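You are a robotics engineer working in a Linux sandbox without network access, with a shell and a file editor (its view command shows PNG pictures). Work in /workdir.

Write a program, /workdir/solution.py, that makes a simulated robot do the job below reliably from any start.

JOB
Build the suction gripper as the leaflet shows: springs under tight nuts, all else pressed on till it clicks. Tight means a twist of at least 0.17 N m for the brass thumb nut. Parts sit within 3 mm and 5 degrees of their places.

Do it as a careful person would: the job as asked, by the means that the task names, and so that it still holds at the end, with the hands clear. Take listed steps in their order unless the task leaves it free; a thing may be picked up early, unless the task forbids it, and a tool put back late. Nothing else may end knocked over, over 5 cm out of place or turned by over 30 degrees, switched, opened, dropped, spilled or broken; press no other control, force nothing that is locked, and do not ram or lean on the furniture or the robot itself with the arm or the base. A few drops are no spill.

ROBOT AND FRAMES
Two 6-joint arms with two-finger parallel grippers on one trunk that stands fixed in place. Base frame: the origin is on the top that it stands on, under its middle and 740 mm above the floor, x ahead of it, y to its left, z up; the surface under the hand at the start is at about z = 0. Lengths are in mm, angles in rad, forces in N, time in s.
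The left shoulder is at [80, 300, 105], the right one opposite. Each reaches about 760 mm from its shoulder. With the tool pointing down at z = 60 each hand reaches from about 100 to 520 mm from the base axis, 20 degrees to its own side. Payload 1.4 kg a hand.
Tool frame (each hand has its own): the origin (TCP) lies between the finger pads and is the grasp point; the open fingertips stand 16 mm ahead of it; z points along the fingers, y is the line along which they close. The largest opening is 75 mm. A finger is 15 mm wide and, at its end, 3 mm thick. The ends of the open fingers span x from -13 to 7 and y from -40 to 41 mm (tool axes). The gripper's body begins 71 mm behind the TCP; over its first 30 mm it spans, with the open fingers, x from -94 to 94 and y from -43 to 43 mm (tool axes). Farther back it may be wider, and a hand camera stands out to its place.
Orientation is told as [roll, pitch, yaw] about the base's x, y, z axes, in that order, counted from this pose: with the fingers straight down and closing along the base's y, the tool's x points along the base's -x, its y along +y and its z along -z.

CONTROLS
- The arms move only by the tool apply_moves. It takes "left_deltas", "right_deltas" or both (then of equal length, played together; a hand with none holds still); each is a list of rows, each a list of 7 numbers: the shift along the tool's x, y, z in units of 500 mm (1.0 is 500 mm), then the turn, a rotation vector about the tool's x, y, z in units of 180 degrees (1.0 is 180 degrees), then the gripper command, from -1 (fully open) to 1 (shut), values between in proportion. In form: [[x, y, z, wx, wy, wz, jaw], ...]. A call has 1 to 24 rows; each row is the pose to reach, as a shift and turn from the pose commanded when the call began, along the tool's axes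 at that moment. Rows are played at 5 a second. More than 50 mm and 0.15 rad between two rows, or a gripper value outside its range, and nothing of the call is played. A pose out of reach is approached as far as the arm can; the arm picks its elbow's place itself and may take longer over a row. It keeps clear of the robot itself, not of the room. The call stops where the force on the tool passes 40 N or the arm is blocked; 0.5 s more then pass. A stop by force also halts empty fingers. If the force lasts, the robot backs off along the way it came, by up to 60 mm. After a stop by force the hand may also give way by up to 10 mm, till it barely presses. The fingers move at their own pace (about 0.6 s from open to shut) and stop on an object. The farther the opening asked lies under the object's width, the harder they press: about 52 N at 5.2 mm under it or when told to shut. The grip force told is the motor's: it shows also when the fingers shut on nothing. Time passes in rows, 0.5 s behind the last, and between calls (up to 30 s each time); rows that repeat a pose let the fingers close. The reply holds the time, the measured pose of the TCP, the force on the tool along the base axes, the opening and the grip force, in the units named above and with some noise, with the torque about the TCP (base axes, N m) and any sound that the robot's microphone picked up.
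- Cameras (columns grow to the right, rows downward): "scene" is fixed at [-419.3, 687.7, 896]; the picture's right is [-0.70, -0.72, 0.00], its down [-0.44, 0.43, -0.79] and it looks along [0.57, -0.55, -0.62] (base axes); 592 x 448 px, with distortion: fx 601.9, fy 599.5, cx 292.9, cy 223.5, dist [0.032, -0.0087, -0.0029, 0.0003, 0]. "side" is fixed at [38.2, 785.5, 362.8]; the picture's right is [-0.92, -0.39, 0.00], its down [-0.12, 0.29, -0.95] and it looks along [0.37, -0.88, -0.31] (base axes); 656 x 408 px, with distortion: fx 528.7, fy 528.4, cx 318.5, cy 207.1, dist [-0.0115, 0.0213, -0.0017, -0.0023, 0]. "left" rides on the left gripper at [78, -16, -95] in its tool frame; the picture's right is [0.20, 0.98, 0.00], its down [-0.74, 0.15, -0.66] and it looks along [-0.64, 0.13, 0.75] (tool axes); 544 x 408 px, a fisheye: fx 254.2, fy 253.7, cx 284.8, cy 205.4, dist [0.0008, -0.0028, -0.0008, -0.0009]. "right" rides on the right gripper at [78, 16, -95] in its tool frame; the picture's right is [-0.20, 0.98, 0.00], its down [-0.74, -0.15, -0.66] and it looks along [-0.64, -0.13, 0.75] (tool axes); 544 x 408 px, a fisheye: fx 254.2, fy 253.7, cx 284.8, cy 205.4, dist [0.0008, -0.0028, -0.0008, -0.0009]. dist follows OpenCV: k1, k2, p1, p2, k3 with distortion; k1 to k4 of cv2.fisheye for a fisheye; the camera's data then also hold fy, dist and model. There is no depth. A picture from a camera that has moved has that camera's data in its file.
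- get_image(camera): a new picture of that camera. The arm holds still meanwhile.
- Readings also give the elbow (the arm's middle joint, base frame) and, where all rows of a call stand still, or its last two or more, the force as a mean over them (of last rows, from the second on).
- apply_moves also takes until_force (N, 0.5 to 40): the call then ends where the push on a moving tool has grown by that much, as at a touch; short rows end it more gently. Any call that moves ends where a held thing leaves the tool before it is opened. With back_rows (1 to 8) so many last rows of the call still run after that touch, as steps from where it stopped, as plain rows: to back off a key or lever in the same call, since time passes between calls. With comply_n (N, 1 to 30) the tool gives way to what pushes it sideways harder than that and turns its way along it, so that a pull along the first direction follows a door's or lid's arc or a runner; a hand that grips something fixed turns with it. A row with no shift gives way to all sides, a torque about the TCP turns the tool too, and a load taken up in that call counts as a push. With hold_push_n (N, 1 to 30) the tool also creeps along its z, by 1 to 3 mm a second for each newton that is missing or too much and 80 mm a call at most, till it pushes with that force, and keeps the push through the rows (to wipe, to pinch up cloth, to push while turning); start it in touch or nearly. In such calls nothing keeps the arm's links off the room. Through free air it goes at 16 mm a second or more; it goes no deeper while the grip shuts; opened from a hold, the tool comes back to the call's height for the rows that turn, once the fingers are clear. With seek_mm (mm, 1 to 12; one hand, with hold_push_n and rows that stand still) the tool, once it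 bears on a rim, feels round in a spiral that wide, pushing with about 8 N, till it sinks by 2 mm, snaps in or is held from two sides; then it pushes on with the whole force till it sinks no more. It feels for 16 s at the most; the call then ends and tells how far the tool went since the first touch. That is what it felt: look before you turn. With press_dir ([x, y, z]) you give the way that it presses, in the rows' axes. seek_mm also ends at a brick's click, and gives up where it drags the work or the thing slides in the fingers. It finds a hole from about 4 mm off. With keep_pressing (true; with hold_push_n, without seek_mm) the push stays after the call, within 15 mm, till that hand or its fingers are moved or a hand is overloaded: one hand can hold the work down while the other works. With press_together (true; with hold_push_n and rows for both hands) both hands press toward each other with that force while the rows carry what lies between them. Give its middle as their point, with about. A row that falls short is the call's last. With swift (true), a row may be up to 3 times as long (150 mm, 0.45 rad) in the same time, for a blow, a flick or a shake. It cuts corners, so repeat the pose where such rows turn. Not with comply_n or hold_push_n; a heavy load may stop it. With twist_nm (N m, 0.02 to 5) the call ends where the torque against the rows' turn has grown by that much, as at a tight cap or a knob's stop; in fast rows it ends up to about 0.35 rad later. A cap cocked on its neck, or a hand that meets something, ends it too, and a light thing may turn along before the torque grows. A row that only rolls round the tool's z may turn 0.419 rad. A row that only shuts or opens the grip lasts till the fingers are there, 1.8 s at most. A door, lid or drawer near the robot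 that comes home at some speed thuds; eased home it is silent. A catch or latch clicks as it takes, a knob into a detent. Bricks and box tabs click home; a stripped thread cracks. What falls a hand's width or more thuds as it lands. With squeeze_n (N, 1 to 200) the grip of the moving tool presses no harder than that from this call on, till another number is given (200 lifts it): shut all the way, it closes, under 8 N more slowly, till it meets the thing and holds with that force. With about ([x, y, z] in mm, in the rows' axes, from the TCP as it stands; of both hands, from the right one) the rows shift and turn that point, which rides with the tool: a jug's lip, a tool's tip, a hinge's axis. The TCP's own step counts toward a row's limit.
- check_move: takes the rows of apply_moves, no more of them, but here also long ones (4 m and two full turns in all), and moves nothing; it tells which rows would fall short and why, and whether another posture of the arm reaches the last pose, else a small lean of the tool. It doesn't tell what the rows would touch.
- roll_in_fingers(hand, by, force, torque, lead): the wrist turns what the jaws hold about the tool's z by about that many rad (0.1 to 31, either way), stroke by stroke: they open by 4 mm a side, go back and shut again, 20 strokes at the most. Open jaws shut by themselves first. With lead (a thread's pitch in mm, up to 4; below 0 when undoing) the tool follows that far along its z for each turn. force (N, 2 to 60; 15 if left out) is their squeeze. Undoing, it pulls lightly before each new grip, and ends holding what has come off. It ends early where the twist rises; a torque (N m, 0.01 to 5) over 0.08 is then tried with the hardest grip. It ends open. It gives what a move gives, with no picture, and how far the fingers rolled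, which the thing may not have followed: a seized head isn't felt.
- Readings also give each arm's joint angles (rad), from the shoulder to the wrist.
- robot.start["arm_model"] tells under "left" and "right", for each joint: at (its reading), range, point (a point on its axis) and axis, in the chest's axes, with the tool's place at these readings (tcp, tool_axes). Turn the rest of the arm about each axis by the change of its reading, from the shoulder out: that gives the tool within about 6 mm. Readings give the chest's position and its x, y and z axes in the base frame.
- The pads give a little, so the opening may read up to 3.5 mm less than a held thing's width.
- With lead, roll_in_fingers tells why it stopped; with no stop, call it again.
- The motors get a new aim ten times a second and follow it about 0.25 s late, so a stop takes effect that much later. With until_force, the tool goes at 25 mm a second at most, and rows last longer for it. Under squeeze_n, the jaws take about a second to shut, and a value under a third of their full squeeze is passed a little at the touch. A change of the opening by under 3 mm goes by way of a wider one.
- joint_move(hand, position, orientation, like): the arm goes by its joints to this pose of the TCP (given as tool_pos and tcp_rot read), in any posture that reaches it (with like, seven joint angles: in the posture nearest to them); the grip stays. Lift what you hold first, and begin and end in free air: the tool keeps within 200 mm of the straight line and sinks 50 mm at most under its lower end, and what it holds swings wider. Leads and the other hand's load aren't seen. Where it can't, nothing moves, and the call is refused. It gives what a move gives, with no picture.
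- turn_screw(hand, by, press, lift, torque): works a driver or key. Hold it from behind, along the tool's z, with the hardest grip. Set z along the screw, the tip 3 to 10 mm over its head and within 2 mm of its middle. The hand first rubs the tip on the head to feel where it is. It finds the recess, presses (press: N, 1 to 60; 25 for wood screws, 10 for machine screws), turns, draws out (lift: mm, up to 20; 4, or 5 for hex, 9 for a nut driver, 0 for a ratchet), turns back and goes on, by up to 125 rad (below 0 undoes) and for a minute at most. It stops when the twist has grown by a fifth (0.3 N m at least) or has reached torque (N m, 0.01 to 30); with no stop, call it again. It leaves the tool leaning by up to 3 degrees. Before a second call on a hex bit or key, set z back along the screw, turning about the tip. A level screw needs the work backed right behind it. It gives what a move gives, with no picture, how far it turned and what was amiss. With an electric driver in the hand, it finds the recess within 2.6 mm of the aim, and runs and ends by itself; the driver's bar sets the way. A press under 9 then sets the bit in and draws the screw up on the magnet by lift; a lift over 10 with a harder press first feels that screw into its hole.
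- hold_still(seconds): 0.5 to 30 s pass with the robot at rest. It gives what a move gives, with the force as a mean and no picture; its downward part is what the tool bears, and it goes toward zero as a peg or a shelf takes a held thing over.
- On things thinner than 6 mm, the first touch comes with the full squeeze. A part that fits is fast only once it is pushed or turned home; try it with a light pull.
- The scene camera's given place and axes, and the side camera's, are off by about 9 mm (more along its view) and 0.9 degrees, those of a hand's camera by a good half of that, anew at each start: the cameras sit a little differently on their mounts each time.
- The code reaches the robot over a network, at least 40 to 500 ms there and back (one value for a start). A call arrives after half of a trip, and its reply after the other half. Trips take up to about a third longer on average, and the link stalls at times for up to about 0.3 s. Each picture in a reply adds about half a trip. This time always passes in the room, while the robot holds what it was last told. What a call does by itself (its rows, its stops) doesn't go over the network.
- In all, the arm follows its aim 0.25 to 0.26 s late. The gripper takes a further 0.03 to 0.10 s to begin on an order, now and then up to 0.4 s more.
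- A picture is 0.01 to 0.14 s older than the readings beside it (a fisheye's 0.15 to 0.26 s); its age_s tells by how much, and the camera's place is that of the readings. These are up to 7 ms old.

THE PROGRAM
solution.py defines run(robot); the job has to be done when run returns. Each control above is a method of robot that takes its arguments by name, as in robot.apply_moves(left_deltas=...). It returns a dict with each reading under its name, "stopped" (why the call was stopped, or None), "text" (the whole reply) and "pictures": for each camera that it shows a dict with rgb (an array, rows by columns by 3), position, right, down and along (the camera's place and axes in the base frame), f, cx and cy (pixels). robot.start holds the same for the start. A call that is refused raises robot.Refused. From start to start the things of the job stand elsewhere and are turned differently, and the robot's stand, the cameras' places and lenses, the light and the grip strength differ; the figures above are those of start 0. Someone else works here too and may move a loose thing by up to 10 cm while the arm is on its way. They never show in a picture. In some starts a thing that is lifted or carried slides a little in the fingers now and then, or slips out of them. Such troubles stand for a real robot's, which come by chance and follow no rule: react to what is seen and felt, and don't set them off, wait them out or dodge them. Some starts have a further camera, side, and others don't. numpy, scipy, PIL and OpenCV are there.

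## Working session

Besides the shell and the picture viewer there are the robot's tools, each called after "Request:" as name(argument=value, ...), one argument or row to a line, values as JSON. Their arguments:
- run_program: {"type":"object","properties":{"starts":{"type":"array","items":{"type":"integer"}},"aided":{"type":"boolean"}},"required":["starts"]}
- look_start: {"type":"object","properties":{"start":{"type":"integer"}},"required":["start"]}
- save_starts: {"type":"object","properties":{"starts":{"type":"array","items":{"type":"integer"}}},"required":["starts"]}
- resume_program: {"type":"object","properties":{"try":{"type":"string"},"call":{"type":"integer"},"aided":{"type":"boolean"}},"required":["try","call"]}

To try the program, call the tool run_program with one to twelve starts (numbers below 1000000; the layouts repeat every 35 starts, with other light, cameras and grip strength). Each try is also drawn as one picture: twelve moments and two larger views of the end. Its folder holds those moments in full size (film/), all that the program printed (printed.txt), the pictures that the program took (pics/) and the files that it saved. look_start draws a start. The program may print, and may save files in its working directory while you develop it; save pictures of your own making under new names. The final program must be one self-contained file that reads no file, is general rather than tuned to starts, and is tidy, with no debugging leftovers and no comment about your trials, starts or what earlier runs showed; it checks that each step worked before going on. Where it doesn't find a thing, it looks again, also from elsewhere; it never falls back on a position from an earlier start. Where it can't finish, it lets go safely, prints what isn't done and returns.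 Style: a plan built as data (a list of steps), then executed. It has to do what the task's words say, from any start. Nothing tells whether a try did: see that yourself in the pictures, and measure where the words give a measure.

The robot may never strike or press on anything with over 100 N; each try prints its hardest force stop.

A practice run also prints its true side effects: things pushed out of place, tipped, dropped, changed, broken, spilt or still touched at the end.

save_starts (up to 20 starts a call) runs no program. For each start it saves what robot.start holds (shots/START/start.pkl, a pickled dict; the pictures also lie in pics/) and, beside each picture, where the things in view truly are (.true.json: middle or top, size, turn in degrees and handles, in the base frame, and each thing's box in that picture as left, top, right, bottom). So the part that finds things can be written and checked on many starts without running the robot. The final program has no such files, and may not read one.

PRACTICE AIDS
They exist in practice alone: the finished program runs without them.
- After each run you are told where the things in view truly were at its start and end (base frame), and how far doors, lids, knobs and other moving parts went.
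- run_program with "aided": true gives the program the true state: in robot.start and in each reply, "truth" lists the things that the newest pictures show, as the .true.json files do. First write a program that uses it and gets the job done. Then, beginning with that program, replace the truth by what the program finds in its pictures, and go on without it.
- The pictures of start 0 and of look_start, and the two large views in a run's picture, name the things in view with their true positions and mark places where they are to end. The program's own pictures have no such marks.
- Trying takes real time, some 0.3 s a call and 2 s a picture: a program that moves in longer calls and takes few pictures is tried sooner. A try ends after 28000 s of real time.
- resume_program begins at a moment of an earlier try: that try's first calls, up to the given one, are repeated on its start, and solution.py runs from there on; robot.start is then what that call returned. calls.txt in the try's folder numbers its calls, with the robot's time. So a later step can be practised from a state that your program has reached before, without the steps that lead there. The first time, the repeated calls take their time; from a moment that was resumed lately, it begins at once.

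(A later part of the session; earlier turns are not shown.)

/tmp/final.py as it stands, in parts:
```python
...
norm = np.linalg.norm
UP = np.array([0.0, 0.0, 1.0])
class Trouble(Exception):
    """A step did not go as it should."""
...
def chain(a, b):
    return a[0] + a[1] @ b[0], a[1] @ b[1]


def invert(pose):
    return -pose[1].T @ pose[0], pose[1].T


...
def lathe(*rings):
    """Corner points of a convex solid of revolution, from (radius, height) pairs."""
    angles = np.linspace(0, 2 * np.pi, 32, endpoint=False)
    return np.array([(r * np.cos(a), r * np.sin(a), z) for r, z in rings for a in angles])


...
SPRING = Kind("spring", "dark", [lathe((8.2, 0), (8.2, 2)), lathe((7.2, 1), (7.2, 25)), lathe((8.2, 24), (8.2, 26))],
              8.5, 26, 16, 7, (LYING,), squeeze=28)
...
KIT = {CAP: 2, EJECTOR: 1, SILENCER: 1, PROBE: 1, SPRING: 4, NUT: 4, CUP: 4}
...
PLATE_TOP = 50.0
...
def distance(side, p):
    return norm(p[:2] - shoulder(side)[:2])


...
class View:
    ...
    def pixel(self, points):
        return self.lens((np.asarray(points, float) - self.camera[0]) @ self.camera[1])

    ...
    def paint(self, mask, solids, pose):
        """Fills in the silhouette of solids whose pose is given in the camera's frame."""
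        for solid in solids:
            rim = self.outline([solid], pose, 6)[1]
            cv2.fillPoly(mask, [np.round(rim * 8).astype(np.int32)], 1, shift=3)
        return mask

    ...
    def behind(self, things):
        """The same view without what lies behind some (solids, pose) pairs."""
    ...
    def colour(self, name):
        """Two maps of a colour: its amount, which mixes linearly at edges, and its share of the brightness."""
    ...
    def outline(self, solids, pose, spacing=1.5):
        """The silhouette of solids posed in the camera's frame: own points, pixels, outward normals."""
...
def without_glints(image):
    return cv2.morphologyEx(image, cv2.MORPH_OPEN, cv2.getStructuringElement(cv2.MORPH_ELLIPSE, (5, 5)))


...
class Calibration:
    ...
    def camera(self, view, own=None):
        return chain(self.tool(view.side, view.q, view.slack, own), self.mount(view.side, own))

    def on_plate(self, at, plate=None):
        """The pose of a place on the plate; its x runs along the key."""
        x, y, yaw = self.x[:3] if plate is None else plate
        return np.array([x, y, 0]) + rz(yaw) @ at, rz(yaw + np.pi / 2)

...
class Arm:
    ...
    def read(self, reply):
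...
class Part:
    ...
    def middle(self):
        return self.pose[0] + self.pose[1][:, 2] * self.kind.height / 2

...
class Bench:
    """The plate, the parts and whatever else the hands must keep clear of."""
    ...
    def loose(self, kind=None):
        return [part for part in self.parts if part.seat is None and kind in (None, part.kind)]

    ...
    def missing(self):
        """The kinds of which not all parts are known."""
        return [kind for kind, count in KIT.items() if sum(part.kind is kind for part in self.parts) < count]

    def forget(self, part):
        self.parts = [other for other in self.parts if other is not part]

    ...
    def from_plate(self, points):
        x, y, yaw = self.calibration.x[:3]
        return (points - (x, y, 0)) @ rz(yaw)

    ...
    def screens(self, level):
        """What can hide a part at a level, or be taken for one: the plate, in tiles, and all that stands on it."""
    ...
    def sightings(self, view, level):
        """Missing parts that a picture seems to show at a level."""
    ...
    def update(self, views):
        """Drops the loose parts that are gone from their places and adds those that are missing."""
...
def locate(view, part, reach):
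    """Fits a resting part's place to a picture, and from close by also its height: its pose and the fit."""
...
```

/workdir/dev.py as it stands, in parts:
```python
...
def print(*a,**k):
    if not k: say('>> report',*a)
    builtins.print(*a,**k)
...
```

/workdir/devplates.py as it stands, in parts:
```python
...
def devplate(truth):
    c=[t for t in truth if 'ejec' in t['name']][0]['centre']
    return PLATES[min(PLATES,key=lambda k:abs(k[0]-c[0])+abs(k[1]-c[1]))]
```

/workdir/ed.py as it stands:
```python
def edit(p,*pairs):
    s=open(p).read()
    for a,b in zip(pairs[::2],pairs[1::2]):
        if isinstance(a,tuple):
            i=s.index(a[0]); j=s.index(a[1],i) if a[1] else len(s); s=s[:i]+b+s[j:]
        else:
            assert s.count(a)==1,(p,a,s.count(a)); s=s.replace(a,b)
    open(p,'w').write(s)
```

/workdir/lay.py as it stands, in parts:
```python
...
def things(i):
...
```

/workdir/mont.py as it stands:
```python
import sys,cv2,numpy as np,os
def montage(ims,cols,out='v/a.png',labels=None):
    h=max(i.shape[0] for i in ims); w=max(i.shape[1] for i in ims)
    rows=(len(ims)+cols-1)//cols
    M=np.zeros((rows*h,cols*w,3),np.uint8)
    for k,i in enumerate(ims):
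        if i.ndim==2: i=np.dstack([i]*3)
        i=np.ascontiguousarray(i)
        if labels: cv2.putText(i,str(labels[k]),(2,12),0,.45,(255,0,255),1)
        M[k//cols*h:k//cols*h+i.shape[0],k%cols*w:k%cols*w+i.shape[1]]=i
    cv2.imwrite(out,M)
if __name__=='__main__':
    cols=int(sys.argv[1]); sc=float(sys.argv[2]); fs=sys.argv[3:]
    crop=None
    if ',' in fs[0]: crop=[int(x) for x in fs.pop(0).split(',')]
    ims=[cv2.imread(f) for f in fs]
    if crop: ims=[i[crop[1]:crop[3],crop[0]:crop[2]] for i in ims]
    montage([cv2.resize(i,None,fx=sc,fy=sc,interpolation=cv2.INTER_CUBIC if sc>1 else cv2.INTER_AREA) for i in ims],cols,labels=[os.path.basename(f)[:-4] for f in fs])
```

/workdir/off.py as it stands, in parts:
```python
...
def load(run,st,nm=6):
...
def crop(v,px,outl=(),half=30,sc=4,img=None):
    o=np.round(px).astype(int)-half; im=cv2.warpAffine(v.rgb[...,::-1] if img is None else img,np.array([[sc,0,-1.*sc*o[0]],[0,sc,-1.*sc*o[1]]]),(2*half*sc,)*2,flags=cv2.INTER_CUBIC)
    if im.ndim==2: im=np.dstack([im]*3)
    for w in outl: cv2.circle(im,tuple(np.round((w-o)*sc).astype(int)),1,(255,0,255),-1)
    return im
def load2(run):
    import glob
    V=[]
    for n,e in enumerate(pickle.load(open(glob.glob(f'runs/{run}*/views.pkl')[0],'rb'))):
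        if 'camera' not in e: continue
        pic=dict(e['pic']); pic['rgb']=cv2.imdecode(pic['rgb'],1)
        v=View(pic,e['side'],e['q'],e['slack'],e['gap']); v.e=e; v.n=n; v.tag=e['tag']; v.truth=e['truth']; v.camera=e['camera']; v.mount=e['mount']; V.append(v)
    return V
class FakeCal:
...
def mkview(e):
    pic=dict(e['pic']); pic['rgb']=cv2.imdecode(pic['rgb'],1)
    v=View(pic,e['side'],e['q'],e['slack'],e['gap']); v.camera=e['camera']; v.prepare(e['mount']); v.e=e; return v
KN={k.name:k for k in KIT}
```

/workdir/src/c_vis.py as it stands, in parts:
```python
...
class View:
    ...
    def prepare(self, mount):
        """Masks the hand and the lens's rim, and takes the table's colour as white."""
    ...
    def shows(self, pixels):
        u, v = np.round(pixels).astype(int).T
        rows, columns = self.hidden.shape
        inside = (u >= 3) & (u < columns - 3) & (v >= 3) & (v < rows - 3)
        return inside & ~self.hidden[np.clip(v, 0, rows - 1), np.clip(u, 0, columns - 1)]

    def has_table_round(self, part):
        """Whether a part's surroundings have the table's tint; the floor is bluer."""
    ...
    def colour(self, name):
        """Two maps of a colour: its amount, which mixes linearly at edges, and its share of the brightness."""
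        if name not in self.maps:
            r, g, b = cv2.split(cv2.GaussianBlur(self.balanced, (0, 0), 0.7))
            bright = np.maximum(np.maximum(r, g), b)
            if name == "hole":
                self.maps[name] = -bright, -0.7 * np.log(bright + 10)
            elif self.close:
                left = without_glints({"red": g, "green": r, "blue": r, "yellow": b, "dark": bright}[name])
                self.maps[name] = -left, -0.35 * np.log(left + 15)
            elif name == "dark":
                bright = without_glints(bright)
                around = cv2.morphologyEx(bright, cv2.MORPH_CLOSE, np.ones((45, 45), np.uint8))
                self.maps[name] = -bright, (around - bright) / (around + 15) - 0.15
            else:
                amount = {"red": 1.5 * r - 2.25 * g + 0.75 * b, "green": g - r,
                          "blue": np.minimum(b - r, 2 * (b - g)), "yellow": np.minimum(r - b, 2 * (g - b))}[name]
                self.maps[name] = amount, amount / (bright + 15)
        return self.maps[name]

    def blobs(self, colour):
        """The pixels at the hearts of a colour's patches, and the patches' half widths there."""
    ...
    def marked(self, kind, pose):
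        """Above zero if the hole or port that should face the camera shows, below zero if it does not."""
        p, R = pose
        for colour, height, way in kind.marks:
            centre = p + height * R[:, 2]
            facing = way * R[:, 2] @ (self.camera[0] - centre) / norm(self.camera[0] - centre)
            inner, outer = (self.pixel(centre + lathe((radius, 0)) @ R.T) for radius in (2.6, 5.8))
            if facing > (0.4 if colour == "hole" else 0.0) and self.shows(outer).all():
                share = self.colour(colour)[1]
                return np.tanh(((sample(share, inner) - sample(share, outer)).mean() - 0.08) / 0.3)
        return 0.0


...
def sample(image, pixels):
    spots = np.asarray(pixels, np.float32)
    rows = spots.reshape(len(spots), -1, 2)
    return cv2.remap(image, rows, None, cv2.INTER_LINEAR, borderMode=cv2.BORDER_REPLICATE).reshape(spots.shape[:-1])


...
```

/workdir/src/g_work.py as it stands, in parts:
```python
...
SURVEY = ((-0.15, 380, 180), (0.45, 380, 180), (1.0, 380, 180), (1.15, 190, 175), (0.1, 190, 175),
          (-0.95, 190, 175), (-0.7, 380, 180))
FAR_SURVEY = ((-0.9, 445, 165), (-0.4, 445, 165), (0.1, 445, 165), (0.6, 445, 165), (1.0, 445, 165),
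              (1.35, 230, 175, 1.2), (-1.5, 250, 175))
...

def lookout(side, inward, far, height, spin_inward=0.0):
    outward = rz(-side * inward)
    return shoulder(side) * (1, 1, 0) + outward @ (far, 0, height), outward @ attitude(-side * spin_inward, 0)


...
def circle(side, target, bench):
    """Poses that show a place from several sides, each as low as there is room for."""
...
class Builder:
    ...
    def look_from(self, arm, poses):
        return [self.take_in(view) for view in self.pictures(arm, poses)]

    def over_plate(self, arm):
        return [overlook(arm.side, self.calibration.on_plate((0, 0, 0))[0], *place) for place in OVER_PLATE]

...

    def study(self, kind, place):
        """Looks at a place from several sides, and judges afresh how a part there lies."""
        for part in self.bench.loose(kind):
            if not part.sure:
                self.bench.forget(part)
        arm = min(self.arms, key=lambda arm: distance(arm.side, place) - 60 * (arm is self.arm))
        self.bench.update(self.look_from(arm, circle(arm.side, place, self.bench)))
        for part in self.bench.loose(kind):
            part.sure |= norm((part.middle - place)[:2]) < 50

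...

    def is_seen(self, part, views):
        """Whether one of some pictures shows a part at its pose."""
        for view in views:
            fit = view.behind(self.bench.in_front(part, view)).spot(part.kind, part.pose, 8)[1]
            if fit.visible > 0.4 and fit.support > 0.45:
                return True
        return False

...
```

```bash
cd /workdir; grep -h "^END" runs/029*/out.txt | tr '\n' ' '; echo; grep -c "pop" runs/029*/out.txt | grep -v ":0"; grep -c "leant" runs/029*/out.txt | grep -v ":0"; grep -h SETTLE runs/029*/out.txt | sort -k2 -n -r | head -8 | tr '\n' ';'; echo; grep -n "report\|heard\|DONE\|^seen\|press_home\|^found\|^carry" runs/029_start22/out.txt | sed "s/ p \[.*\['/ ['/" | cut -c1-150 | sed -n 12,100p
```

```text
END 807s cpu 37 END 2170s cpu 97 END 1228s cpu 46 END 1255s cpu 48 END 2216s cpu 168 END 886s cpu 33 END 785s cpu 30 END 782s cpu 32 END 841s cpu 29 END 852s cpu 31 END 1316s cpu 57 END 1014s cpu 37 
runs/029_start22/out.txt:15
SETTLE 11.4 approach;SETTLE 11.0 approach;SETTLE 9.9 approach;SETTLE 9.8 approach;SETTLE 9.5 approach;SETTLE 8.2 approach;SETTLE 7.6 approach;SETTLE 7.6 approach;
201:DONE silencer at (0, 24) on the plate {'snap': 4}
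203:carry right box probe [ 348.8  -180.97    0.  ] cost 0.0 lean 0.10 38 [288.27 -37.27  50.  ] True
228:   push5 r 267.0 ['heard: snap']
233:DONE box probe at (0, -38) on the plate {'snap': 5}
311:found spring [384. -23.  13.] axis [0. 0. 1.] True true-est [  6.51 -90.48  -0.  ] tilt 0 yaw 128.0
313:carry right spring [ 64.37 -75.18   8.2 ] cost 7.1 lean 0.70 43 [ 294.77 -392.45    1.56] False
317:>> report Trying again, as the spring is no longer where it was.
346:found spring [ 391. -115.   13.] axis [0. 0. 1.] True true-est [-0.    1.32 -0.  ] tilt 0 yaw 128.0
348:carry right spring [ 390.58 -114.85    0.  ] cost 0.0 lean 0.10 36 [242.62 -84.33  50.  ] True
378:seen spring True true-est [ 0.06 -0.02  0.  ] tilt 0 yaw 159.0
379:DONE spring at (-45, -85) on the plate {'snap': 5}
392:carry left spring [314.95 -56.57  58.2 ] cost 7.0 lean 0.70 34 [385.11 377.46   1.56] False
412:   follow5 l 561.9 ['heard: pop']
457:found spring [252. 151.  13.] axis [0. 0. 1.] True true-est [-0.3  -0.28 -0.  ] tilt 0 yaw -19.0
459:carry left spring [395.08 374.07   8.2 ] cost 4.1 lean 0.55 34 [385.19 379.34   2.74] False
468:>> report Trying again, as the spring does not show between the fingers.
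507:found spring [251. 151.  13.] axis [0. 0. 1.] True true-est [ 0.76 -0.23 -0.  ] tilt 0 yaw -19.0
509:carry left spring [396.28 374.37   8.2 ] cost 7.1 lean 0.70 43 [385.11 377.46   1.56] False
516:>> report Trying again, as the spring does not show between the fingers.
593:found spring [ 285. -123.   13.] axis [0. 0. 1.] True true-est [ 0.75  0.92 -0.  ] tilt 0 yaw -136.0
595:carry right spring [251.72 150.32   0.  ] cost 0.4 lean 0.20 36 [332.08 -84.42  50.  ] True
621:seen spring True true-est [ 0.01 -0.01  0.  ] tilt 0 yaw -45.0
622:>> press_home 684s cpu 78
638:seen box probe False true-est [ 97.09 422.97 -65.  ] tilt 96 yaw 180.0
639:>> report Trying again, as the box probe has come off.
698:found box probe [386. 384.  11.] axis [-0.01  1.   -0.07] True true-est [-0.7   1.35 -0.07] tilt 96 yaw 180.0
700:carry left box probe [385.89 358.33  12.87] cost 4.2 lean -0.68 42 [385.   383.32   2.83] False
737:found box probe [383. 378.  26.] axis [0. 0. 1.] True true-est [-0.36 -0.34 -0.  ] tilt 0 yaw -172.0
739:carry left box probe [383.26 377.95   0.  ] cost 0.0 lean 0.10 38 [287.22 -37.46  50.  ] True
758:   push5 l 1151.3 ['heard: snap']
763:DONE box probe at (0, -38) on the plate {'snap': 6, 'pop': 1}
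765:seen spring True true-est [-0.05 -0.03  0.  ] tilt 0 yaw -45.0
766:DONE spring at (45, -85) on the plate {'snap': 6, 'pop': 1}
779:carry right spring [374.7  -79.25   8.2 ] cost 14.4 lean -0.00 44 [ 361.81 -213.92    8.17] False
794:>> report Trying again, as the fingers closed to 0.0 mm on the spring.
822:carry left spring [533.46 354.8    0.  ] cost 1.9 lean 0.50 36 [331.96  85.58  50.  ] True
859:seen spring True true-est [-0.92  0.01  0.  ] tilt 0 yaw 40.0
860:DONE spring at (45, 85) on the plate {'snap': 6, 'pop': 1}
876:carry left spring [314.13 -56.87  58.2 ] cost 9.1 lean 0.70 43 [370.08 377.46   1.56] False
892:   follow5 l 1347.7 ['heard: pop']
975:found spring [333. -96.  58.] axis [1. 0. 0.] False true-est [-1.23 11.92  4.8 ] tilt 0 yaw -45.0
977:carry right spring [319.86 -96.32  58.2 ] cost 14.0 lean 0.70 44 [ 361.81 -213.92    8.2 ] False
984:>> report Trying again, as the spring does not show between the fingers.
998:found spring [ 285. -123.   13.] axis [0. 0. 1.] False true-est [ 0.13  0.34 -0.  ] tilt 0 yaw -136.0
1010:found spring [334. -97.  58.] axis [-1.    0.01  0.  ] False true-est [-2.37 12.32  4.8 ] tilt 0 yaw -45.0
1012:carry right spring [346.9 -96.8  58.2] cost 11.7 lean 0.70 43 [ 294.91 -377.46    1.56] False
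1016:>> report Trying again, as the spring is no longer where it was.
1042:carry right spring [ 285.18 -122.78    0.  ] cost 3.5 lean -0.30 36 [241.06  85.56  50.  ] True
1068:seen spring True true-est [-0.01 -1.02  0.  ] tilt 0 yaw 132.0
1069:>> press_home 1202s cpu 148
1075:seen vacuum ejector True true-est [-1.73 -0.15  0.  ] tilt 0 yaw 90.0
1078:SETTLE 0.9 press_home
1082:>> press_home 1215s cpu 149
1085:seen silencer True true-est [-1.75 -0.18  0.  ] tilt 0 yaw -2.0
1088:SETTLE 1.0 press_home
1092:>> press_home 1224s cpu 149
1095:seen blanking cap True true-est [-1.98 -0.37  0.  ] tilt 0 yaw 56.0
1098:SETTLE 1.4 press_home
1102:>> press_home 1230s cpu 149
1105:seen blanking cap True true-est [-2.26 -0.07  0.  ] tilt 0 yaw -127.0
1108:SETTLE 0.3 press_home
1112:>> press_home 1239s cpu 149
1125:seen box probe False true-est [ 85.31 424.98 -65.  ] tilt 96 yaw 26.0
1126:>> report Trying again, as the box probe has come off.
1185:found box probe [372. 386.  11.] axis [ 0.1   0.99 -0.07] True true-est [-0.41  1.53 -0.07] tilt 96 yaw 26.0
1187:carry left box probe [369.5  360.34  12.87] cost 4.2 lean -0.68 42 [370.08 383.32   2.83] False
1224:found box probe [368. 379.  26.] axis [0. 0. 1.] True true-est [-1.12  0.41 -0.  ] tilt 0 yaw -81.0
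1226:carry left box probe [367.85 379.26   0.  ] cost 0.0 lean 0.10 38 [286.47 -37.48  50.  ] True
1247:   push15 l 1961.1 ['heard: snap']
1252:DONE box probe at (0, -38) on the plate {'snap': 7, 'pop': 2}
1254:seen spring False true-est [-0.2  -1.05  0.  ] tilt 0 yaw 132.0
1255:seen spring False true-est [ -0.2   -1.05 -44.  ] tilt 0 yaw 132.0
1258:seen spring True true-est [-0.18 -1.06  0.  ] tilt 0 yaw 132.0
1259:DONE spring at (-45, 85) on the plate {'snap': 7, 'pop': 2}
1261:carry right brass thumb nut [139.52 -31.85   0.  ] cost 0.0 lean 0.10 45 [241.54 -84.55  76.  ] True
1466:>> report Trying again, as the nut did not come tight.
1484:DONE brass thumb nut at (-45, -85) on the plate {'snap': 7, 'pop': 2}
1486:carry left brass thumb nut [346.48 196.63  -0.  ] cost 0.6 lean 0.30 45 [331.59 -84.45  76.  ] True
1563:DONE brass thumb nut at (45, -85) on the plate {'snap': 7, 'pop': 2}
1565:carry left brass thumb nut [312.44 267.63   0.  ] cost 0.0 lean 0.10 45 [241.14  85.29  76.  ] True
1681:DONE brass thumb nut at (-45, 85) on the plate {'snap': 7, 'pop': 2}
1683:carry left brass thumb nut [398.13 230.71   0.  ] cost 0.0 lean 0.10 45 [331.11  85.49  76.  ] True
1752:DONE brass thumb nut at (45, 85) on the plate {'snap': 7, 'pop': 2}
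1754:carry right suction cup [ 414.18 -333.56    0.  ] cost 1.1 lean 0.40 56 [331.07  85.48  94.  ] True
1779:   push5 r 2824.5 ['heard: snap']
1784:DONE suction cup at (45, 85) on the plate {'snap': 8, 'pop': 2}
1786:carry right suction cup [ 229.41 -224.23    0.  ] cost 0.4 lean 0.30 56 [241.05  85.28  94.  ] True
1805:   push5 r 2855.5 ['heard: snap']
1810:DONE suction cup at (-45, 85) on the plate {'snap': 9, 'pop': 2}
```

```bash
cd /workdir && cat > t36.py <<'E'
from off import *
E=pickle.load(open('runs/029_start22/views.pkl','rb'))
L=open('runs/029_start22/out.txt').read().split('\n')
def last_looks(line,k=5): return [int(l.split()[1]) for l in L[:line] if l.startswith('look')][-k:]
ims=[];lab=[]
for line in (313,392,459,779,977):
    ns=last_looks(line); V=[mkview(E[n]) for n in ns]; b=Bench(FakeCal(V[-1].e['plate']))
    b.parts=[Part(KN[n],p,s) for n,p,s in E[ns[-1]+1]['parts']]
    for p in b.loose(SPRING):
        if p.upright: continue
        out=[]
        for n,v in zip(ns,V):
            v=v.behind(b.screens(p.level)); far=norm(p.middle-v.camera[0]); pose,f=locate(v,p,2+6*254/far)
            out.append('%.2f/%.2f'%(f.support,f.visible))
            ims.append(crop(v,v.pixel(p.middle),v.outline(p.kind.solids,chain(invert(v.camera),pose),4)[1],45,3)); lab.append('%d %s'%(n,out[-1]))
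        print(line,p.middle.round(),out)
montage(ims,5,labels=lab)
E
timeout 200 python3 t36.py
```

```text
313 [ 67. -88.   8.] ['0.00/0.00', '0.00/0.00', '0.00/0.00', '0.00/0.00', '0.70/1.00']
392 [304. -50.  58.] ['0.86/0.51', '0.67/0.44', '0.57/0.64', '0.38/0.85', '0.54/0.73']
459 [386. 364.   8.] ['0.00/0.00', '0.00/0.00', '0.50/0.42', '0.74/1.00', '0.00/0.00']
779 [374. -92.   8.] ['0.69/0.90', '0.00/0.00', '0.00/0.00', '0.00/0.00', '0.00/0.00']
977 [333. -96.  58.] ['0.84/0.52', '0.26/0.61', '0.30/0.72', '0.18/0.54', '0.47/0.21']
```

View /workdir/v/a.png

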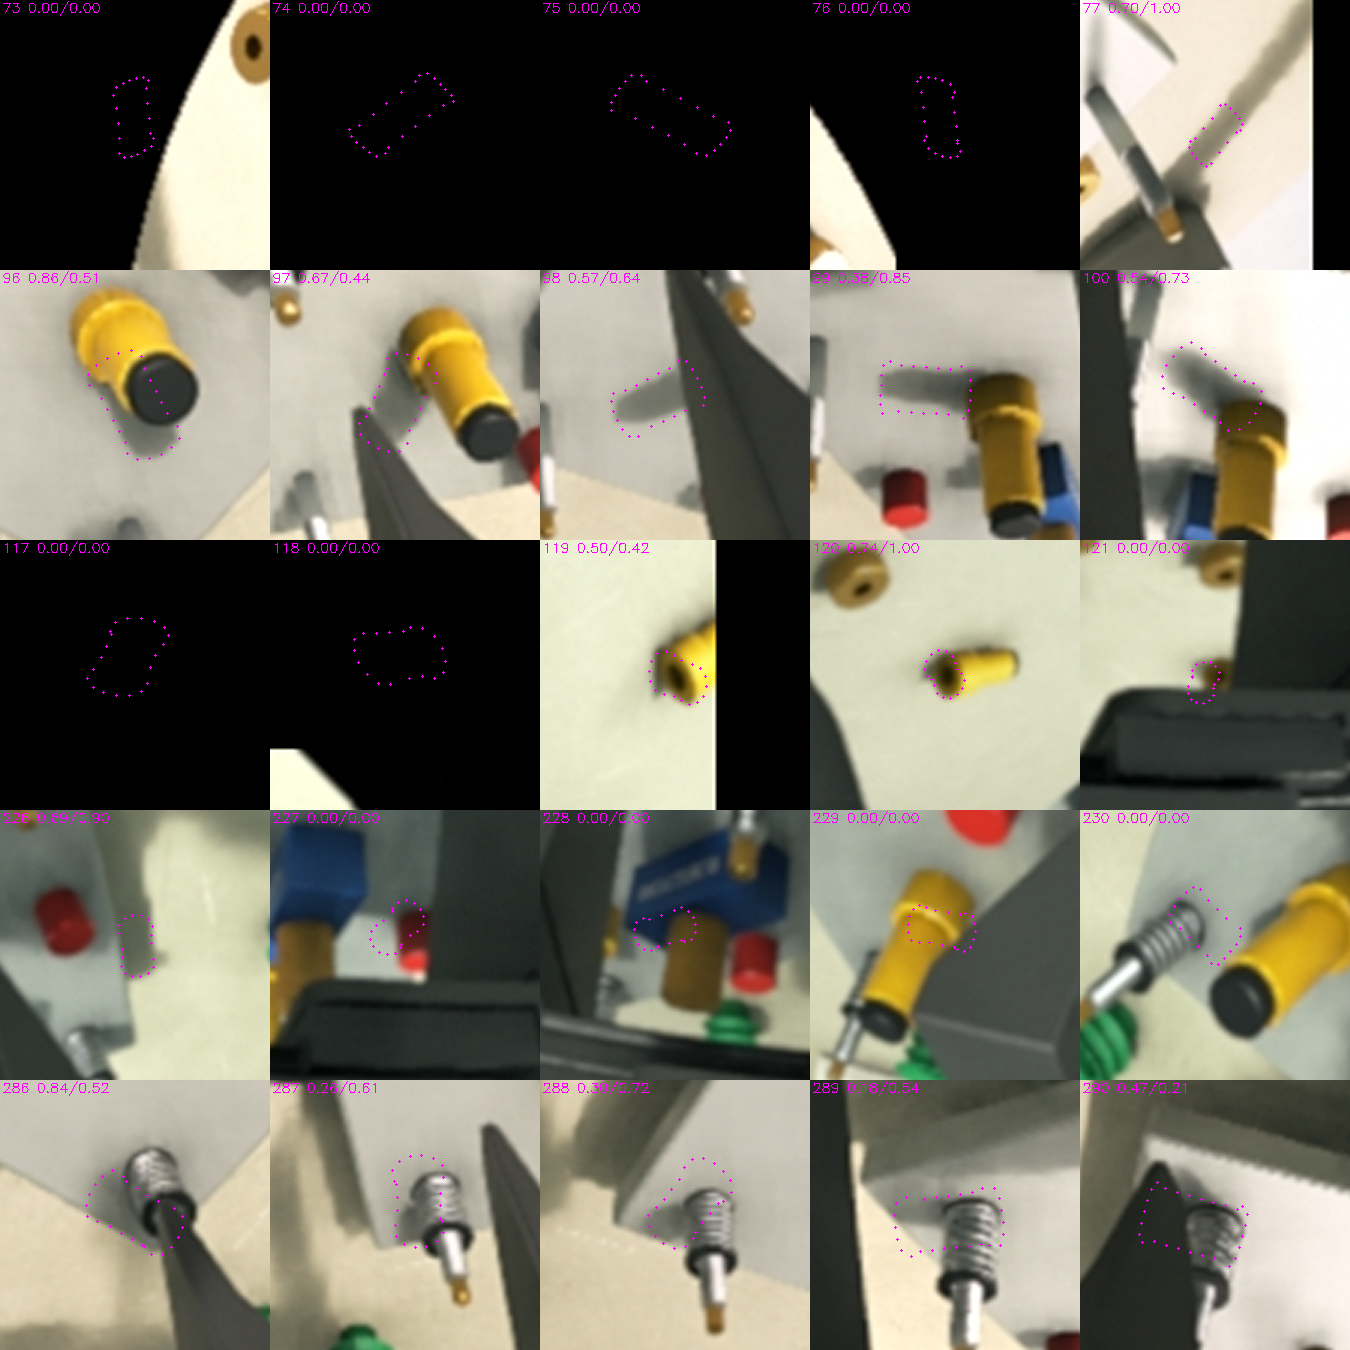

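```bash
cd /workdir && cat > t37.py <<'E'
from off import *
import glob
KIT0=dict(KIT); rows=[]
runs=sorted(glob.glob('runs/02[89]*'))[int(sys.argv[1])::2]
for run in runs:
    E=pickle.load(open(run+'/views.pkl','rb')); E=[e for e in E if 'camera' in e]
    PL=np.array(devplates.devplate(lay.things(int(run.split('start')[1]))))
    idx=[i for i,e in enumerate(E) if e['tag']=='pictures' and i>=14]
    lying=[i for i in idx if any(t['name']=='spring' and 45<t['tilt']<135 for t in E[i]['truth'])]
    rng=np.random.default_rng(0); idx=sorted(set(rng.permutation(idx)[:10].tolist()+lying[:8]))
    for i in idx:
        e=E[i]; v=mkview(e); b=Bench(FakeCal(e['plate'])); b.parts=[Part(KN[n],p,s) for n,p,s in e['parts'] if s or n!='spring']; b.upset[SPRING]=UP; b.missing=lambda:[SPRING]
        T=[t for t in e['truth'] if t['name']=='spring']
        for level in(0.,PLATE_TOP):
            w=v.behind(b.screens(level))
            for p in b.sightings(w,level):
                m=b.from_plate(p.middle)+np.r_[PL,0]; d=[norm(t['centre']-m) for t in T]; far=norm(p.middle-v.camera[0])
                t=T[int(np.argmin(d))] if d and min(d)<12 else None
                lab=0 if not t else 1 if (45<t['tilt']<135)==(not p.upright) else -1
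                if t and t['centre'][2]>61: lab=0
                if not t and d and min(d)<30 and not level: lab=-1
                pose,f=locate(w,p,3); mask=w.paint(np.zeros(w.hidden.shape,np.uint8),SPRING.solids,chain(invert(v.camera),pose))
                y,x=np.nonzero(mask); sl=np.s_[max(y.min()-12,0):y.max()+12,max(x.min()-12,0):x.max()+12]
                rows.append(dict(run=run,i=i,lab=lab,up=p.upright,far=far,sup=f.support,vis=f.visible,rgb=v.balanced[sl].copy(),mask=mask[sl].copy(),hid=w.hidden[sl].copy(),share=v.colour('dark')[1][sl].copy()))
pickle.dump(rows,open('/tmp/spr%s.pkl'%sys.argv[1],'wb')); print(len(rows))
E
(timeout 550 python3 t37.py 0 & timeout 550 python3 t37.py 1; wait)
```

```text
687
618
```

```bash
cd /workdir && cat > t38.py <<'E'
from off import *
R=pickle.load(open('/tmp/spr0.pkl','rb'))+pickle.load(open('/tmp/spr1.pkl','rb'))
F=[]
for r in R:
    b=r['rgb'].max(2); g=cv2.GaussianBlur(b,(0,0),0.7); m=(r['mask']>0)&~r['hid']; e=(cv2.erode(r['mask'],np.ones((3,3),np.uint8))>0)&~r['hid']
    ring=(cv2.dilate(r['mask'],np.ones((11,11),np.uint8))>0)&(cv2.dilate(r['mask'],np.ones((5,5),np.uint8))==0)&~r['hid']
    if e.sum()<5 or ring.sum()<5: r['lab']=-1; F.append([0]*5); continue
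    glint=(g-without_glints(g))/(g+15)
    sat=(r['rgb'].max(2)-r['rgb'].min(2))/(b+15)
    F.append([np.percentile(g[m],10)/np.median(g[ring]),np.percentile(r['share'][m],90),glint[e].mean(),np.percentile(glint[e],85),np.median(sat[e])])
F=np.array(F); lab=np.array([r['lab'] for r in R]); far=np.array([r['far'] for r in R]); up=np.array([r['up'] for r in R])
np.set_printoptions(precision=3)
for j,n in enumerate(['p10/ring','share90','glint mean','glint85','sat']):
    print(n)
    for nm,s in(('true up near',(lab==1)&up&(far<260)),('true up far',(lab==1)&up&(far>=260)),('true lying near',(lab==1)&~up&(far<260)),('true lying far',(lab==1)&~up&(far>=260)),('false near',(lab==0)&(far<260)),('false far',(lab==0)&(far>=260))):
        if s.any(): print('   %-16s'%nm,s.sum(),np.percentile(F[s,j],(0,2,10,25,50,75,90,98)))
pickle.dump((F,lab,far),open('/tmp/F.pkl','wb'))
E
timeout 100 python3 t38.py
```

```text
p10/ring
   true up near     44 [0.167 0.167 0.183 0.214 0.245 0.27  0.326 0.366]
   true up far      188 [0.178 0.225 0.261 0.277 0.326 0.375 0.408 0.459]
   true lying near  24 [0.15  0.15  0.196 0.244 0.337 0.354 0.43  0.472]
   true lying far   4 [0.174 0.174 0.174 0.174 0.275 0.377 0.377 0.377]
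   false near       129 [0.128 0.186 0.249 0.31  0.385 0.468 0.513 0.596]
   false far        562 [0.099 0.172 0.236 0.307 0.384 0.457 0.52  0.643]
share90
   true up near     44 [0.456 0.456 0.497 0.543 0.57  0.593 0.634 0.65 ]
   true up far      188 [0.36  0.398 0.441 0.473 0.518 0.555 0.572 0.599]
   true lying near  24 [0.421 0.421 0.471 0.489 0.496 0.584 0.623 0.641]
   true lying far   4 [0.464 0.464 0.464 0.464 0.551 0.638 0.638 0.638]
   false near       129 [0.238 0.249 0.34  0.393 0.434 0.498 0.571 0.609]
   false far        562 [0.239 0.286 0.329 0.381 0.438 0.53  0.586 0.625]
glint mean
   true up near     44 [0.005 0.005 0.021 0.039 0.053 0.063 0.066 0.074]
   true up far      188 [0.007 0.021 0.025 0.037 0.05  0.063 0.081 0.097]
   true lying near  24 [0.046 0.046 0.049 0.081 0.121 0.163 0.184 0.226]
   true lying far   4 [0.069 0.069 0.069 0.069 0.087 0.105 0.105 0.105]
   false near       129 [0.    0.    0.    0.001 0.001 0.002 0.006 0.03 ]
   false far        562 [0.    0.    0.    0.001 0.004 0.013 0.027 0.054]
glint85
   true up near     44 [0.    0.    0.055 0.097 0.133 0.154 0.163 0.2  ]
   true up far      188 [0.013 0.046 0.067 0.096 0.129 0.156 0.192 0.233]
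   true lying near  24 [0.118 0.118 0.136 0.193 0.309 0.374 0.42  0.495]
   true lying far   4 [0.167 0.167 0.167 0.167 0.207 0.247 0.247 0.247]
   false near       129 [0.    0.    0.    0.    0.    0.003 0.012 0.067]
   false far        562 [0.    0.    0.    0.    0.003 0.028 0.07  0.128]
sat
   true up near     44 [0.063 0.078 0.086 0.095 0.121 0.137 0.163 0.168]
   true up far      188 [0.057 0.06  0.072 0.088 0.105 0.127 0.142 0.157]
   true lying near  24 [0.05  0.05  0.071 0.084 0.089 0.114 0.119 0.121]
   true lying far   4 [0.073 0.073 0.073 0.073 0.075 0.078 0.078 0.078]
   false near       129 [0.017 0.021 0.051 0.069 0.105 0.144 0.199 0.625]
   false far        562 [0.008 0.026 0.048 0.091 0.324 0.502 0.597 0.644]
```

```bash
cd /workdir && cat > e.py <<'E'
from ed import edit
edit('src/c_vis.py','''            elif self.close:
                left =''','''            elif name == "glint":
                amount = bright - without_glints(bright)
                self.maps[name] = amount, amount / (bright + 15)
            elif self.close:
                left =''',
'''        """Above zero if the hole or port that should face the camera shows, below zero if it does not."""
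        p, R = pose
''','''        """Above zero if the coils, hole or port that should face the camera show, below zero if they do not."""
        p, R = pose
        if kind is SPRING:
            coils = self.pixel(p + lathe(*((5, z) for z in range(4, 23))) @ R.T)
            glints = np.average(sample(self.colour("glint")[1], coils), weights=self.shows(coils) + 1e-9)
            return min(glints / 0.018 - 1.2, 0.3)
''')
E
python3 e.py; cat > t21.py <<'E'
from off import *
V=load2('029_start22')[:24]; b=Bench(FakeCal(V[-1].e['plate'])); ims=[];lab=[]
p=Part(SPRING,(np.array([286.,-123,0]),np.eye(3)))
for v in V:
    v.prepare(v.mount); far=norm(p.middle-v.camera[0])
    if v.shows(v.pixel(p.middle)) and far<460:
        w=v.behind(b.screens(0))
        pose,f=locate(w,p,6); q=Part(SPRING,pose); px,hw=w.blobs('dark'); d=norm(px-v.pixel(p.middle),axis=1)
        print(v.n,round(far),'%.2f %.2f'%(f.support,f.visible),w.has_table_round(q),'%.1f %.2f mark %.2f'%(d.min(),hw[d.argmin()]/(254/far)/16,w.marked(SPRING,pose)))
        if f.visible>.2: ims.append(crop(v,v.pixel(p.middle),v.outline(SPRING.solids,chain(invert(v.camera),pose),3)[1],45,3)); lab.append(str(v.n))
montage(ims,5,labels=lab)
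E
timeout 100 python3 t21.py
```

```text
1 386 0.00 0.00 True 45.9 0.32 mark -1.15
2 328 0.00 0.00 True 57.3 0.23 mark -1.13
10 331 0.67 1.00 True 5.8 0.96 mark 0.30
11 314 0.18 1.00 True 6.6 1.33 mark -0.03
14 311 1.00 0.17 True 67.5 0.34 mark -1.03
15 251 0.88 0.52 True 8.8 0.41 mark 0.30
16 267 0.43 1.00 True 5.3 0.67 mark 0.30
18 240 0.07 1.00 True 13.6 1.07 mark 0.30
19 349 0.00 0.00 True 47.2 0.76 mark -1.18
20 304 0.00 0.00 True 45.4 0.68 mark -1.12
21 358 0.00 0.00 True 55.7 0.75 mark -1.15
22 288 1.00 0.21 True 63.7 0.20 mark -1.11
23 288 1.00 0.57 True 6.9 0.43 mark 0.30
```

View /workdir/v/a.png

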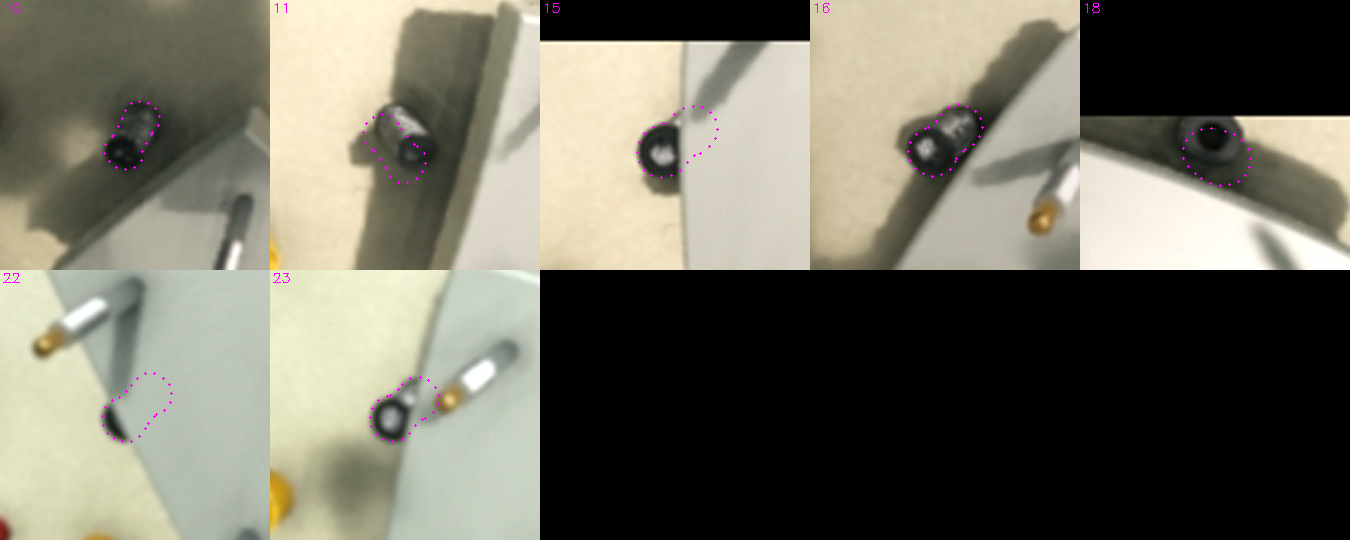

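```bash
cd /workdir && cat > e.py <<'E'
from ed import edit
edit('src/g_work.py',('    def study(self, kind, place):','    def is_seen(self, part, views):'),
'''    def round_about(self, place):
        """The arm and the poses to see a place from several sides."""
        arm = min(self.arms, key=lambda arm: distance(arm.side, place) - 60 * (arm is self.arm))
        return arm, circle(arm.side, place, self.bench)

    def tours(self):
        """Arms and their poses that between them show the whole table."""
        arms = sorted(self.arms, key=lambda arm: arm is not self.arm)
        for arm in arms:
            yield arm, [lookout(arm.side, *place) for place in SURVEY]
        for arm in reversed(arms):
            yield arm, self.over_plate(arm)
        for arm in arms:
            yield arm, [lookout(arm.side, *place) for place in FAR_SURVEY]
        for at in BESIDE_PLATE:
            yield self.round_about(self.calibration.on_plate((*at, 0))[0])

    def study(self, kind, place):
        """Looks at a place from several sides to be sure how a part there lies."""
        self.bench.update(self.look_from(*self.round_about(place)))
        for part in self.bench.loose(kind):
            part.sure |= norm((part.middle - place)[:2]) < 50

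    def confirm(self, kind):
        """Studies the parts of a kind that have only been glimpsed. Tells whether the work can go on."""
        for chance in (True, True, True, False):
            for part in [part for part in self.bench.loose(kind) if not part.sure]:
                self.bench.forget(part)
                if chance:
                    self.study(kind, part.middle)
        return self.bench.loose(kind) and not (kind in self.bench.upset and kind in self.bench.missing())

    def search(self, kind):
        """Looks round, beginning under the hand, for a part of a kind and for any that has been dropped."""
        if kind in self.bench.missing() and (kind in self.bench.upset or not self.bench.loose(kind)):
            self.study(kind, self.arm.pose[0])
        for _ in range(2):
            for arm, poses in self.tours():
                if self.confirm(kind):
                    return
                self.bench.update(self.look_from(arm, poses))
            if self.confirm(kind) or self.bench.loose(kind):
                return
            self.bench.upset.setdefault(kind, UP)
        raise Trouble(f"no {kind.name} was found")

    def is_seen(self, part, views):''',
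'''

def lookout(''','''
BESIDE_PLATE = ((0, -125), (85, -55), (85, 55), (0, 125), (-85, 55), (-85, -55))


def lookout(''')
E
python3 e.py; sed -n 1,16p src/g_work.py; grep -n "def is_seen" src/g_work.py; sed -n 1261,1300p runs/029_start22/out.txt | grep -v "^   \(set_op\|releas\)" | cut -c1-150 | tail -28;  sed -n 1460,1484p runs/029_start22/out.txt | cut -c1-150
```

```text
# ---------------------------------------------------------------- where to look from

# Heading towards the middle of the bench, distance from the arm's base, height.
SURVEY = ((-0.15, 380, 180), (0.45, 380, 180), (1.0, 380, 180), (1.15, 190, 175), (0.1, 190, 175),
          (-0.95, 190, 175), (-0.7, 380, 180))
FAR_SURVEY = ((-0.9, 445, 165), (-0.4, 445, 165), (0.1, 445, 165), (0.6, 445, 165), (1.0, 445, 165),
              (1.35, 230, 175, 1.2), (-1.5, 250, 175))
PARKED = (-0.7, 250, 175)
# Forward and sideways of the plate's middle, height, spin.
OVER_PLATE = ((-10, 30, 165, -1.2), (20, -40, 165, -0.4), (-60, 30, 165, 0), (30, 20, 165, 0.4), (-10, -30, 165, 1.2))

BESIDE_PLATE = ((0, -125), (85, -55), (85, 55), (0, 125), (-85, 55), (-85, -55))


def lookout(side, inward, far, height, spin_inward=0.0):
    outward = rz(-side * inward)
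180:    def is_seen(self, part, views):    def is_seen(self, part, views):
look 369 approach 3 [ 0.22 -0.87 -0.01]
   follow4 r 1988.5 p [138.5 -34.4  22.6] lag [  8  17  18 -26  17   0] F [0.3 0.3 1.7] M [0.01, 0.06, 0.01] gap 44.8 0.0  
SETTLE 1.9 approach
   follow2 r 1989.8 p [138.2 -34.7  22.2] lag [  7  18  15 -23  15   0] F [0.6 0.3 0.4] M [-0.04, 0.01, 0.01] gap 44.8 0.0  
SETTLE 1.2 approach
look 370 pick 1 [ 0.02 -0.06  0.01]
   follow5 r 1994.2 p [137.4 -35.3  49.4] lag [  4 -29 -19  23   3   2] F [ 0.5  0.9 -1.1] M [0.02, -0.04, -0.02] gap 23.8 31.0  
>> put_on brass thumb nut at (-45, -85) on the plate 1399s cpu 157
   follow14 r 1997.7 p [241.5 -86.8 138.2] lag [ -2 -24  14 -22  14  11] F [1.5 1.1 1.4] M [0.03, 0.03, 0.03] gap 23.8 31.1  
look 371 check_grip 4 [-0.09  0.19  0.36]
grip brass thumb nut [-0.41  0.12 21.57] tilt 0.0 true-est [-0.34 -0.08 -0.17] tilt 0 yaw 46.0
   follow6 r 1999.8 p [241.  -87.  121.3] lag [  8 -26  16 -24   3   1] F [1.9 1.2 0. ] M [0.01, 0.06, 0.01] gap 23.8 31.3  
   push15 r 2003.5 p [239.3 -88.2 116.5] lag [ -1  22  15 -30   2  -4] F [ 0.  -0.3  4.6] M [0.05, -0.01, 0.0] gap 23.8 31.5  
push (3, 9, 2.2) from [ 0.86 -0.43 23.84] off [-1.   -1.71 19.09]
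   push15 r 2007.1 p [240.1 -87.8 109.9] lag [  1  17  15 -18   1  -4] F [-1.1 -0.1  0.3] M [0.03, 0.02, 0.01] gap 23.8 30.9  
push (3, 9, 3.5) from [-1.   -1.71 19.09] off [-0.07 -1.27 12.5 ]
   follow2 r 2008.1 p [239.7 -87.1 105.4] lag [  1 -22  16 -24   5 -14] F [1.2 2.5 2.1] M [-0.14, 0.01, -0.03] gap 23.8 31.0  
   follow4 r 2011.6 p [239.7 -86.8 144.4] lag [  1  16 -18  23  -2   2] F [-1.  -1.  -1.2] M [0.03, 0.02, -0.04] gap 38.9 0.1  
>> screw 1411s cpu 157
   follow20 r 2017.1 p [245.8 -85.4 127.6] lag [  0  20 -15  23  10 -11] F [-1.2  0.2 -0.4] M [0.02, 0.03, 0.01] gap 45.0 0.0  
look 372 screw 6 [0.5  0.85 0.43]
   follow5 r 2018.9 p [245.2 -87.7  96.8] lag [ -6  19  13 -29 -17  14] F [0.4 0.2 1.2] M [-0.05, -0.01, 0.0] gap 45.0 0.0  
   follow16 r 2022.8 p [239.1 -81.7  95.4] lag [ -4  20 -11  17  14  17] F [-2.2  0.   1.4] M [0.03, -0.01, 0.04] gap 23.8 32.0  
   follow14 r 2026.2 p [248.2 -89.1  96.3] lag [  6  20 -20  27  -1 -34] F [-1.7 -0.5 -0.6] M [0.05, -0.01, 0.0] gap 44.5 0.1  
   follow16 r 2030.0 p [237.4 -79.2  94.9] lag [-10  24 -17  24  28  17] F [-2.5  0.7  0.8] M [-0.09, 0.08, 0.04] gap 23.8 30.2  
   follow14 r 2033.5 p [248.6 -88.7  95.9] lag [  6  17 -18  27  -2 -34] F [-0.7 -0.8  0.6] M [0.02, -0.01, -0.03] gap 44.8 0.1  
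   follow16 r 2037.3 p [237.4 -79.1  94.5] lag [-10  22 -17  24  29  16] F [-3.2  1.3 -0.3] M [0.01, -0.05, 0.05] gap 23.9 31.1  
   follow14 r 2040.7 p [248.5 -89.4  96.3] lag [  7  17 -17  24  -2 -33] F [-1.1 -1.3 -0.8] M [0.0, -0.02, 0.01] gap 44.7 0.0  
   bears_3 r 2282.0 p [238.3 -87.6  95.8] lag [-8  1 -1 -1  4 39] F [ 0.  -2.1  1.1] M [0.06, 0.01, 0.22] gap 23.5 53.7  
   bears_3 r 2283.2 p [238.4 -87.8  95.8] lag [-9  0 -1 -2  2 37] F [ 0.4  0.1 -0.1] M [0.03, -0.12, 0.16] gap 23.3 53.8  
   bears_3 r 2284.5 p [238.2 -87.9  95.7] lag [-10   0  -1  -3   1  30] F [-0.2 -1.  -0.4] M [0.02, -0.08, 0.19] gap 23.3 54.0  
   bears_3 r 2285.7 p [237.5 -88.4  95.7] lag [-12   0   0  -5   2  33] F [-1.4 -1.   0.2] M [-0.02, -0.14, 0.22] gap 23.3 53.8  
bears False
   follow9 r 2288.2 p [248.5 -89.7  95.5] lag [  8  16 -17  25  -1 -32] F [-0.1 -0.2 -1.4] M [0.03, -0.05, -0.02] gap 45.5 0.0  
>> report Trying again, as the nut did not come tight.
>> recover 1617s cpu 159
   follow5 r 2289.8 p [248.8 -88.1 145.8] lag [ -2 -24 -12  21   5   2] F [ 0.2  1.1 -0.3] M [0.05, -0.04, -0.01] gap 45.5 0.1  
>> screw 1617s cpu 159
   follow5 r 2291.5 p [248.2 -86.1 126.6] lag [  5  14 -10  23   6 -12] F [-0.9 -0.9 -0.3] M [-0.02, 0.02, -0.04] gap 45.5 0.1  
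look 373 screw 6 [ 0.74 -0.48 -0.26]
   follow5 r 2293.3 p [246.7 -87.9  95.7] lag [  6  18  10 -21 -18  11] F [ 0.  -0.3 -0.1] M [-0.04, 0.0, -0.03] gap 45.5 0.1  
   follow16 r 2297.1 p [241.1 -85.2  94.6] lag [ -4  22 -16  24  -7  44] F [-1.  -0.5  0.5] M [0.01, 0.04, 0.31] gap 23.5 28.4  
   releas1 r 2297.9 p [241.3 -85.1  94.7] lag [-2  1  0  3  0 -1] F [0.7 1.  0.1] M [-0.11, 0.14, 0.06] gap 23.5 27.5  
   set_op2 r 2299.2 p [241.9 -84.5  94.7] lag [ 0  1  0  4 -1  0] F [ 0.1  0.1 -0.6] M [0.0, 0.0, 0.0] gap 45.5 0.1  
   follow17 r 2303.2 p [239.8 -88.9  95.7] lag [  7 -24  14 -22 -19 -22] F [1.2 0.7 0.3] M [-0.07, 0.01, -0.01] gap 45.5 0.0  
SETTLE 1.4 bears_twist
   set_op5 r 2305.0 p [239.2 -87.8  95.7] lag [  7 -26  16 -23 -11 -15] F [1.9 1.2 1.6] M [0.01, 0.14, -0.09] gap 23.9 53.9  
   bears_3 r 2306.2 p [239.  -87.5  95.6] lag [-6 -2  1  0 -1 50] F [ 0.6 -0.9  1.2] M [0.08, -0.1, 0.35] gap 23.9 53.9  
bears True
   releas1 r 2307.1 p [239.  -87.5  95.5] lag [-1  1 -1  1  0  1] F [-1.2  0.5  0.2] M [-0.12, -0.24, -0.02] gap 23.9 54.1  
   set_op2 r 2308.3 p [239.1 -87.5  95.5] lag [-2  0  0  0  0  1] F [ 0.  -0.1 -0.5] M [0.0, -0.01, 0.0] gap 38.7 0.0  
   follow5 r 2309.9 p [239.1 -88.1 144.2] lag [ -5  18 -20  25  -2 -13] F [-1.2 -1.1 -1.2] M [0.04, -0.03, 0.0] gap 38.7 0.1  
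DONE brass thumb nut at (-45, -85) on the plate {'snap': 7, 'pop': 2}
```

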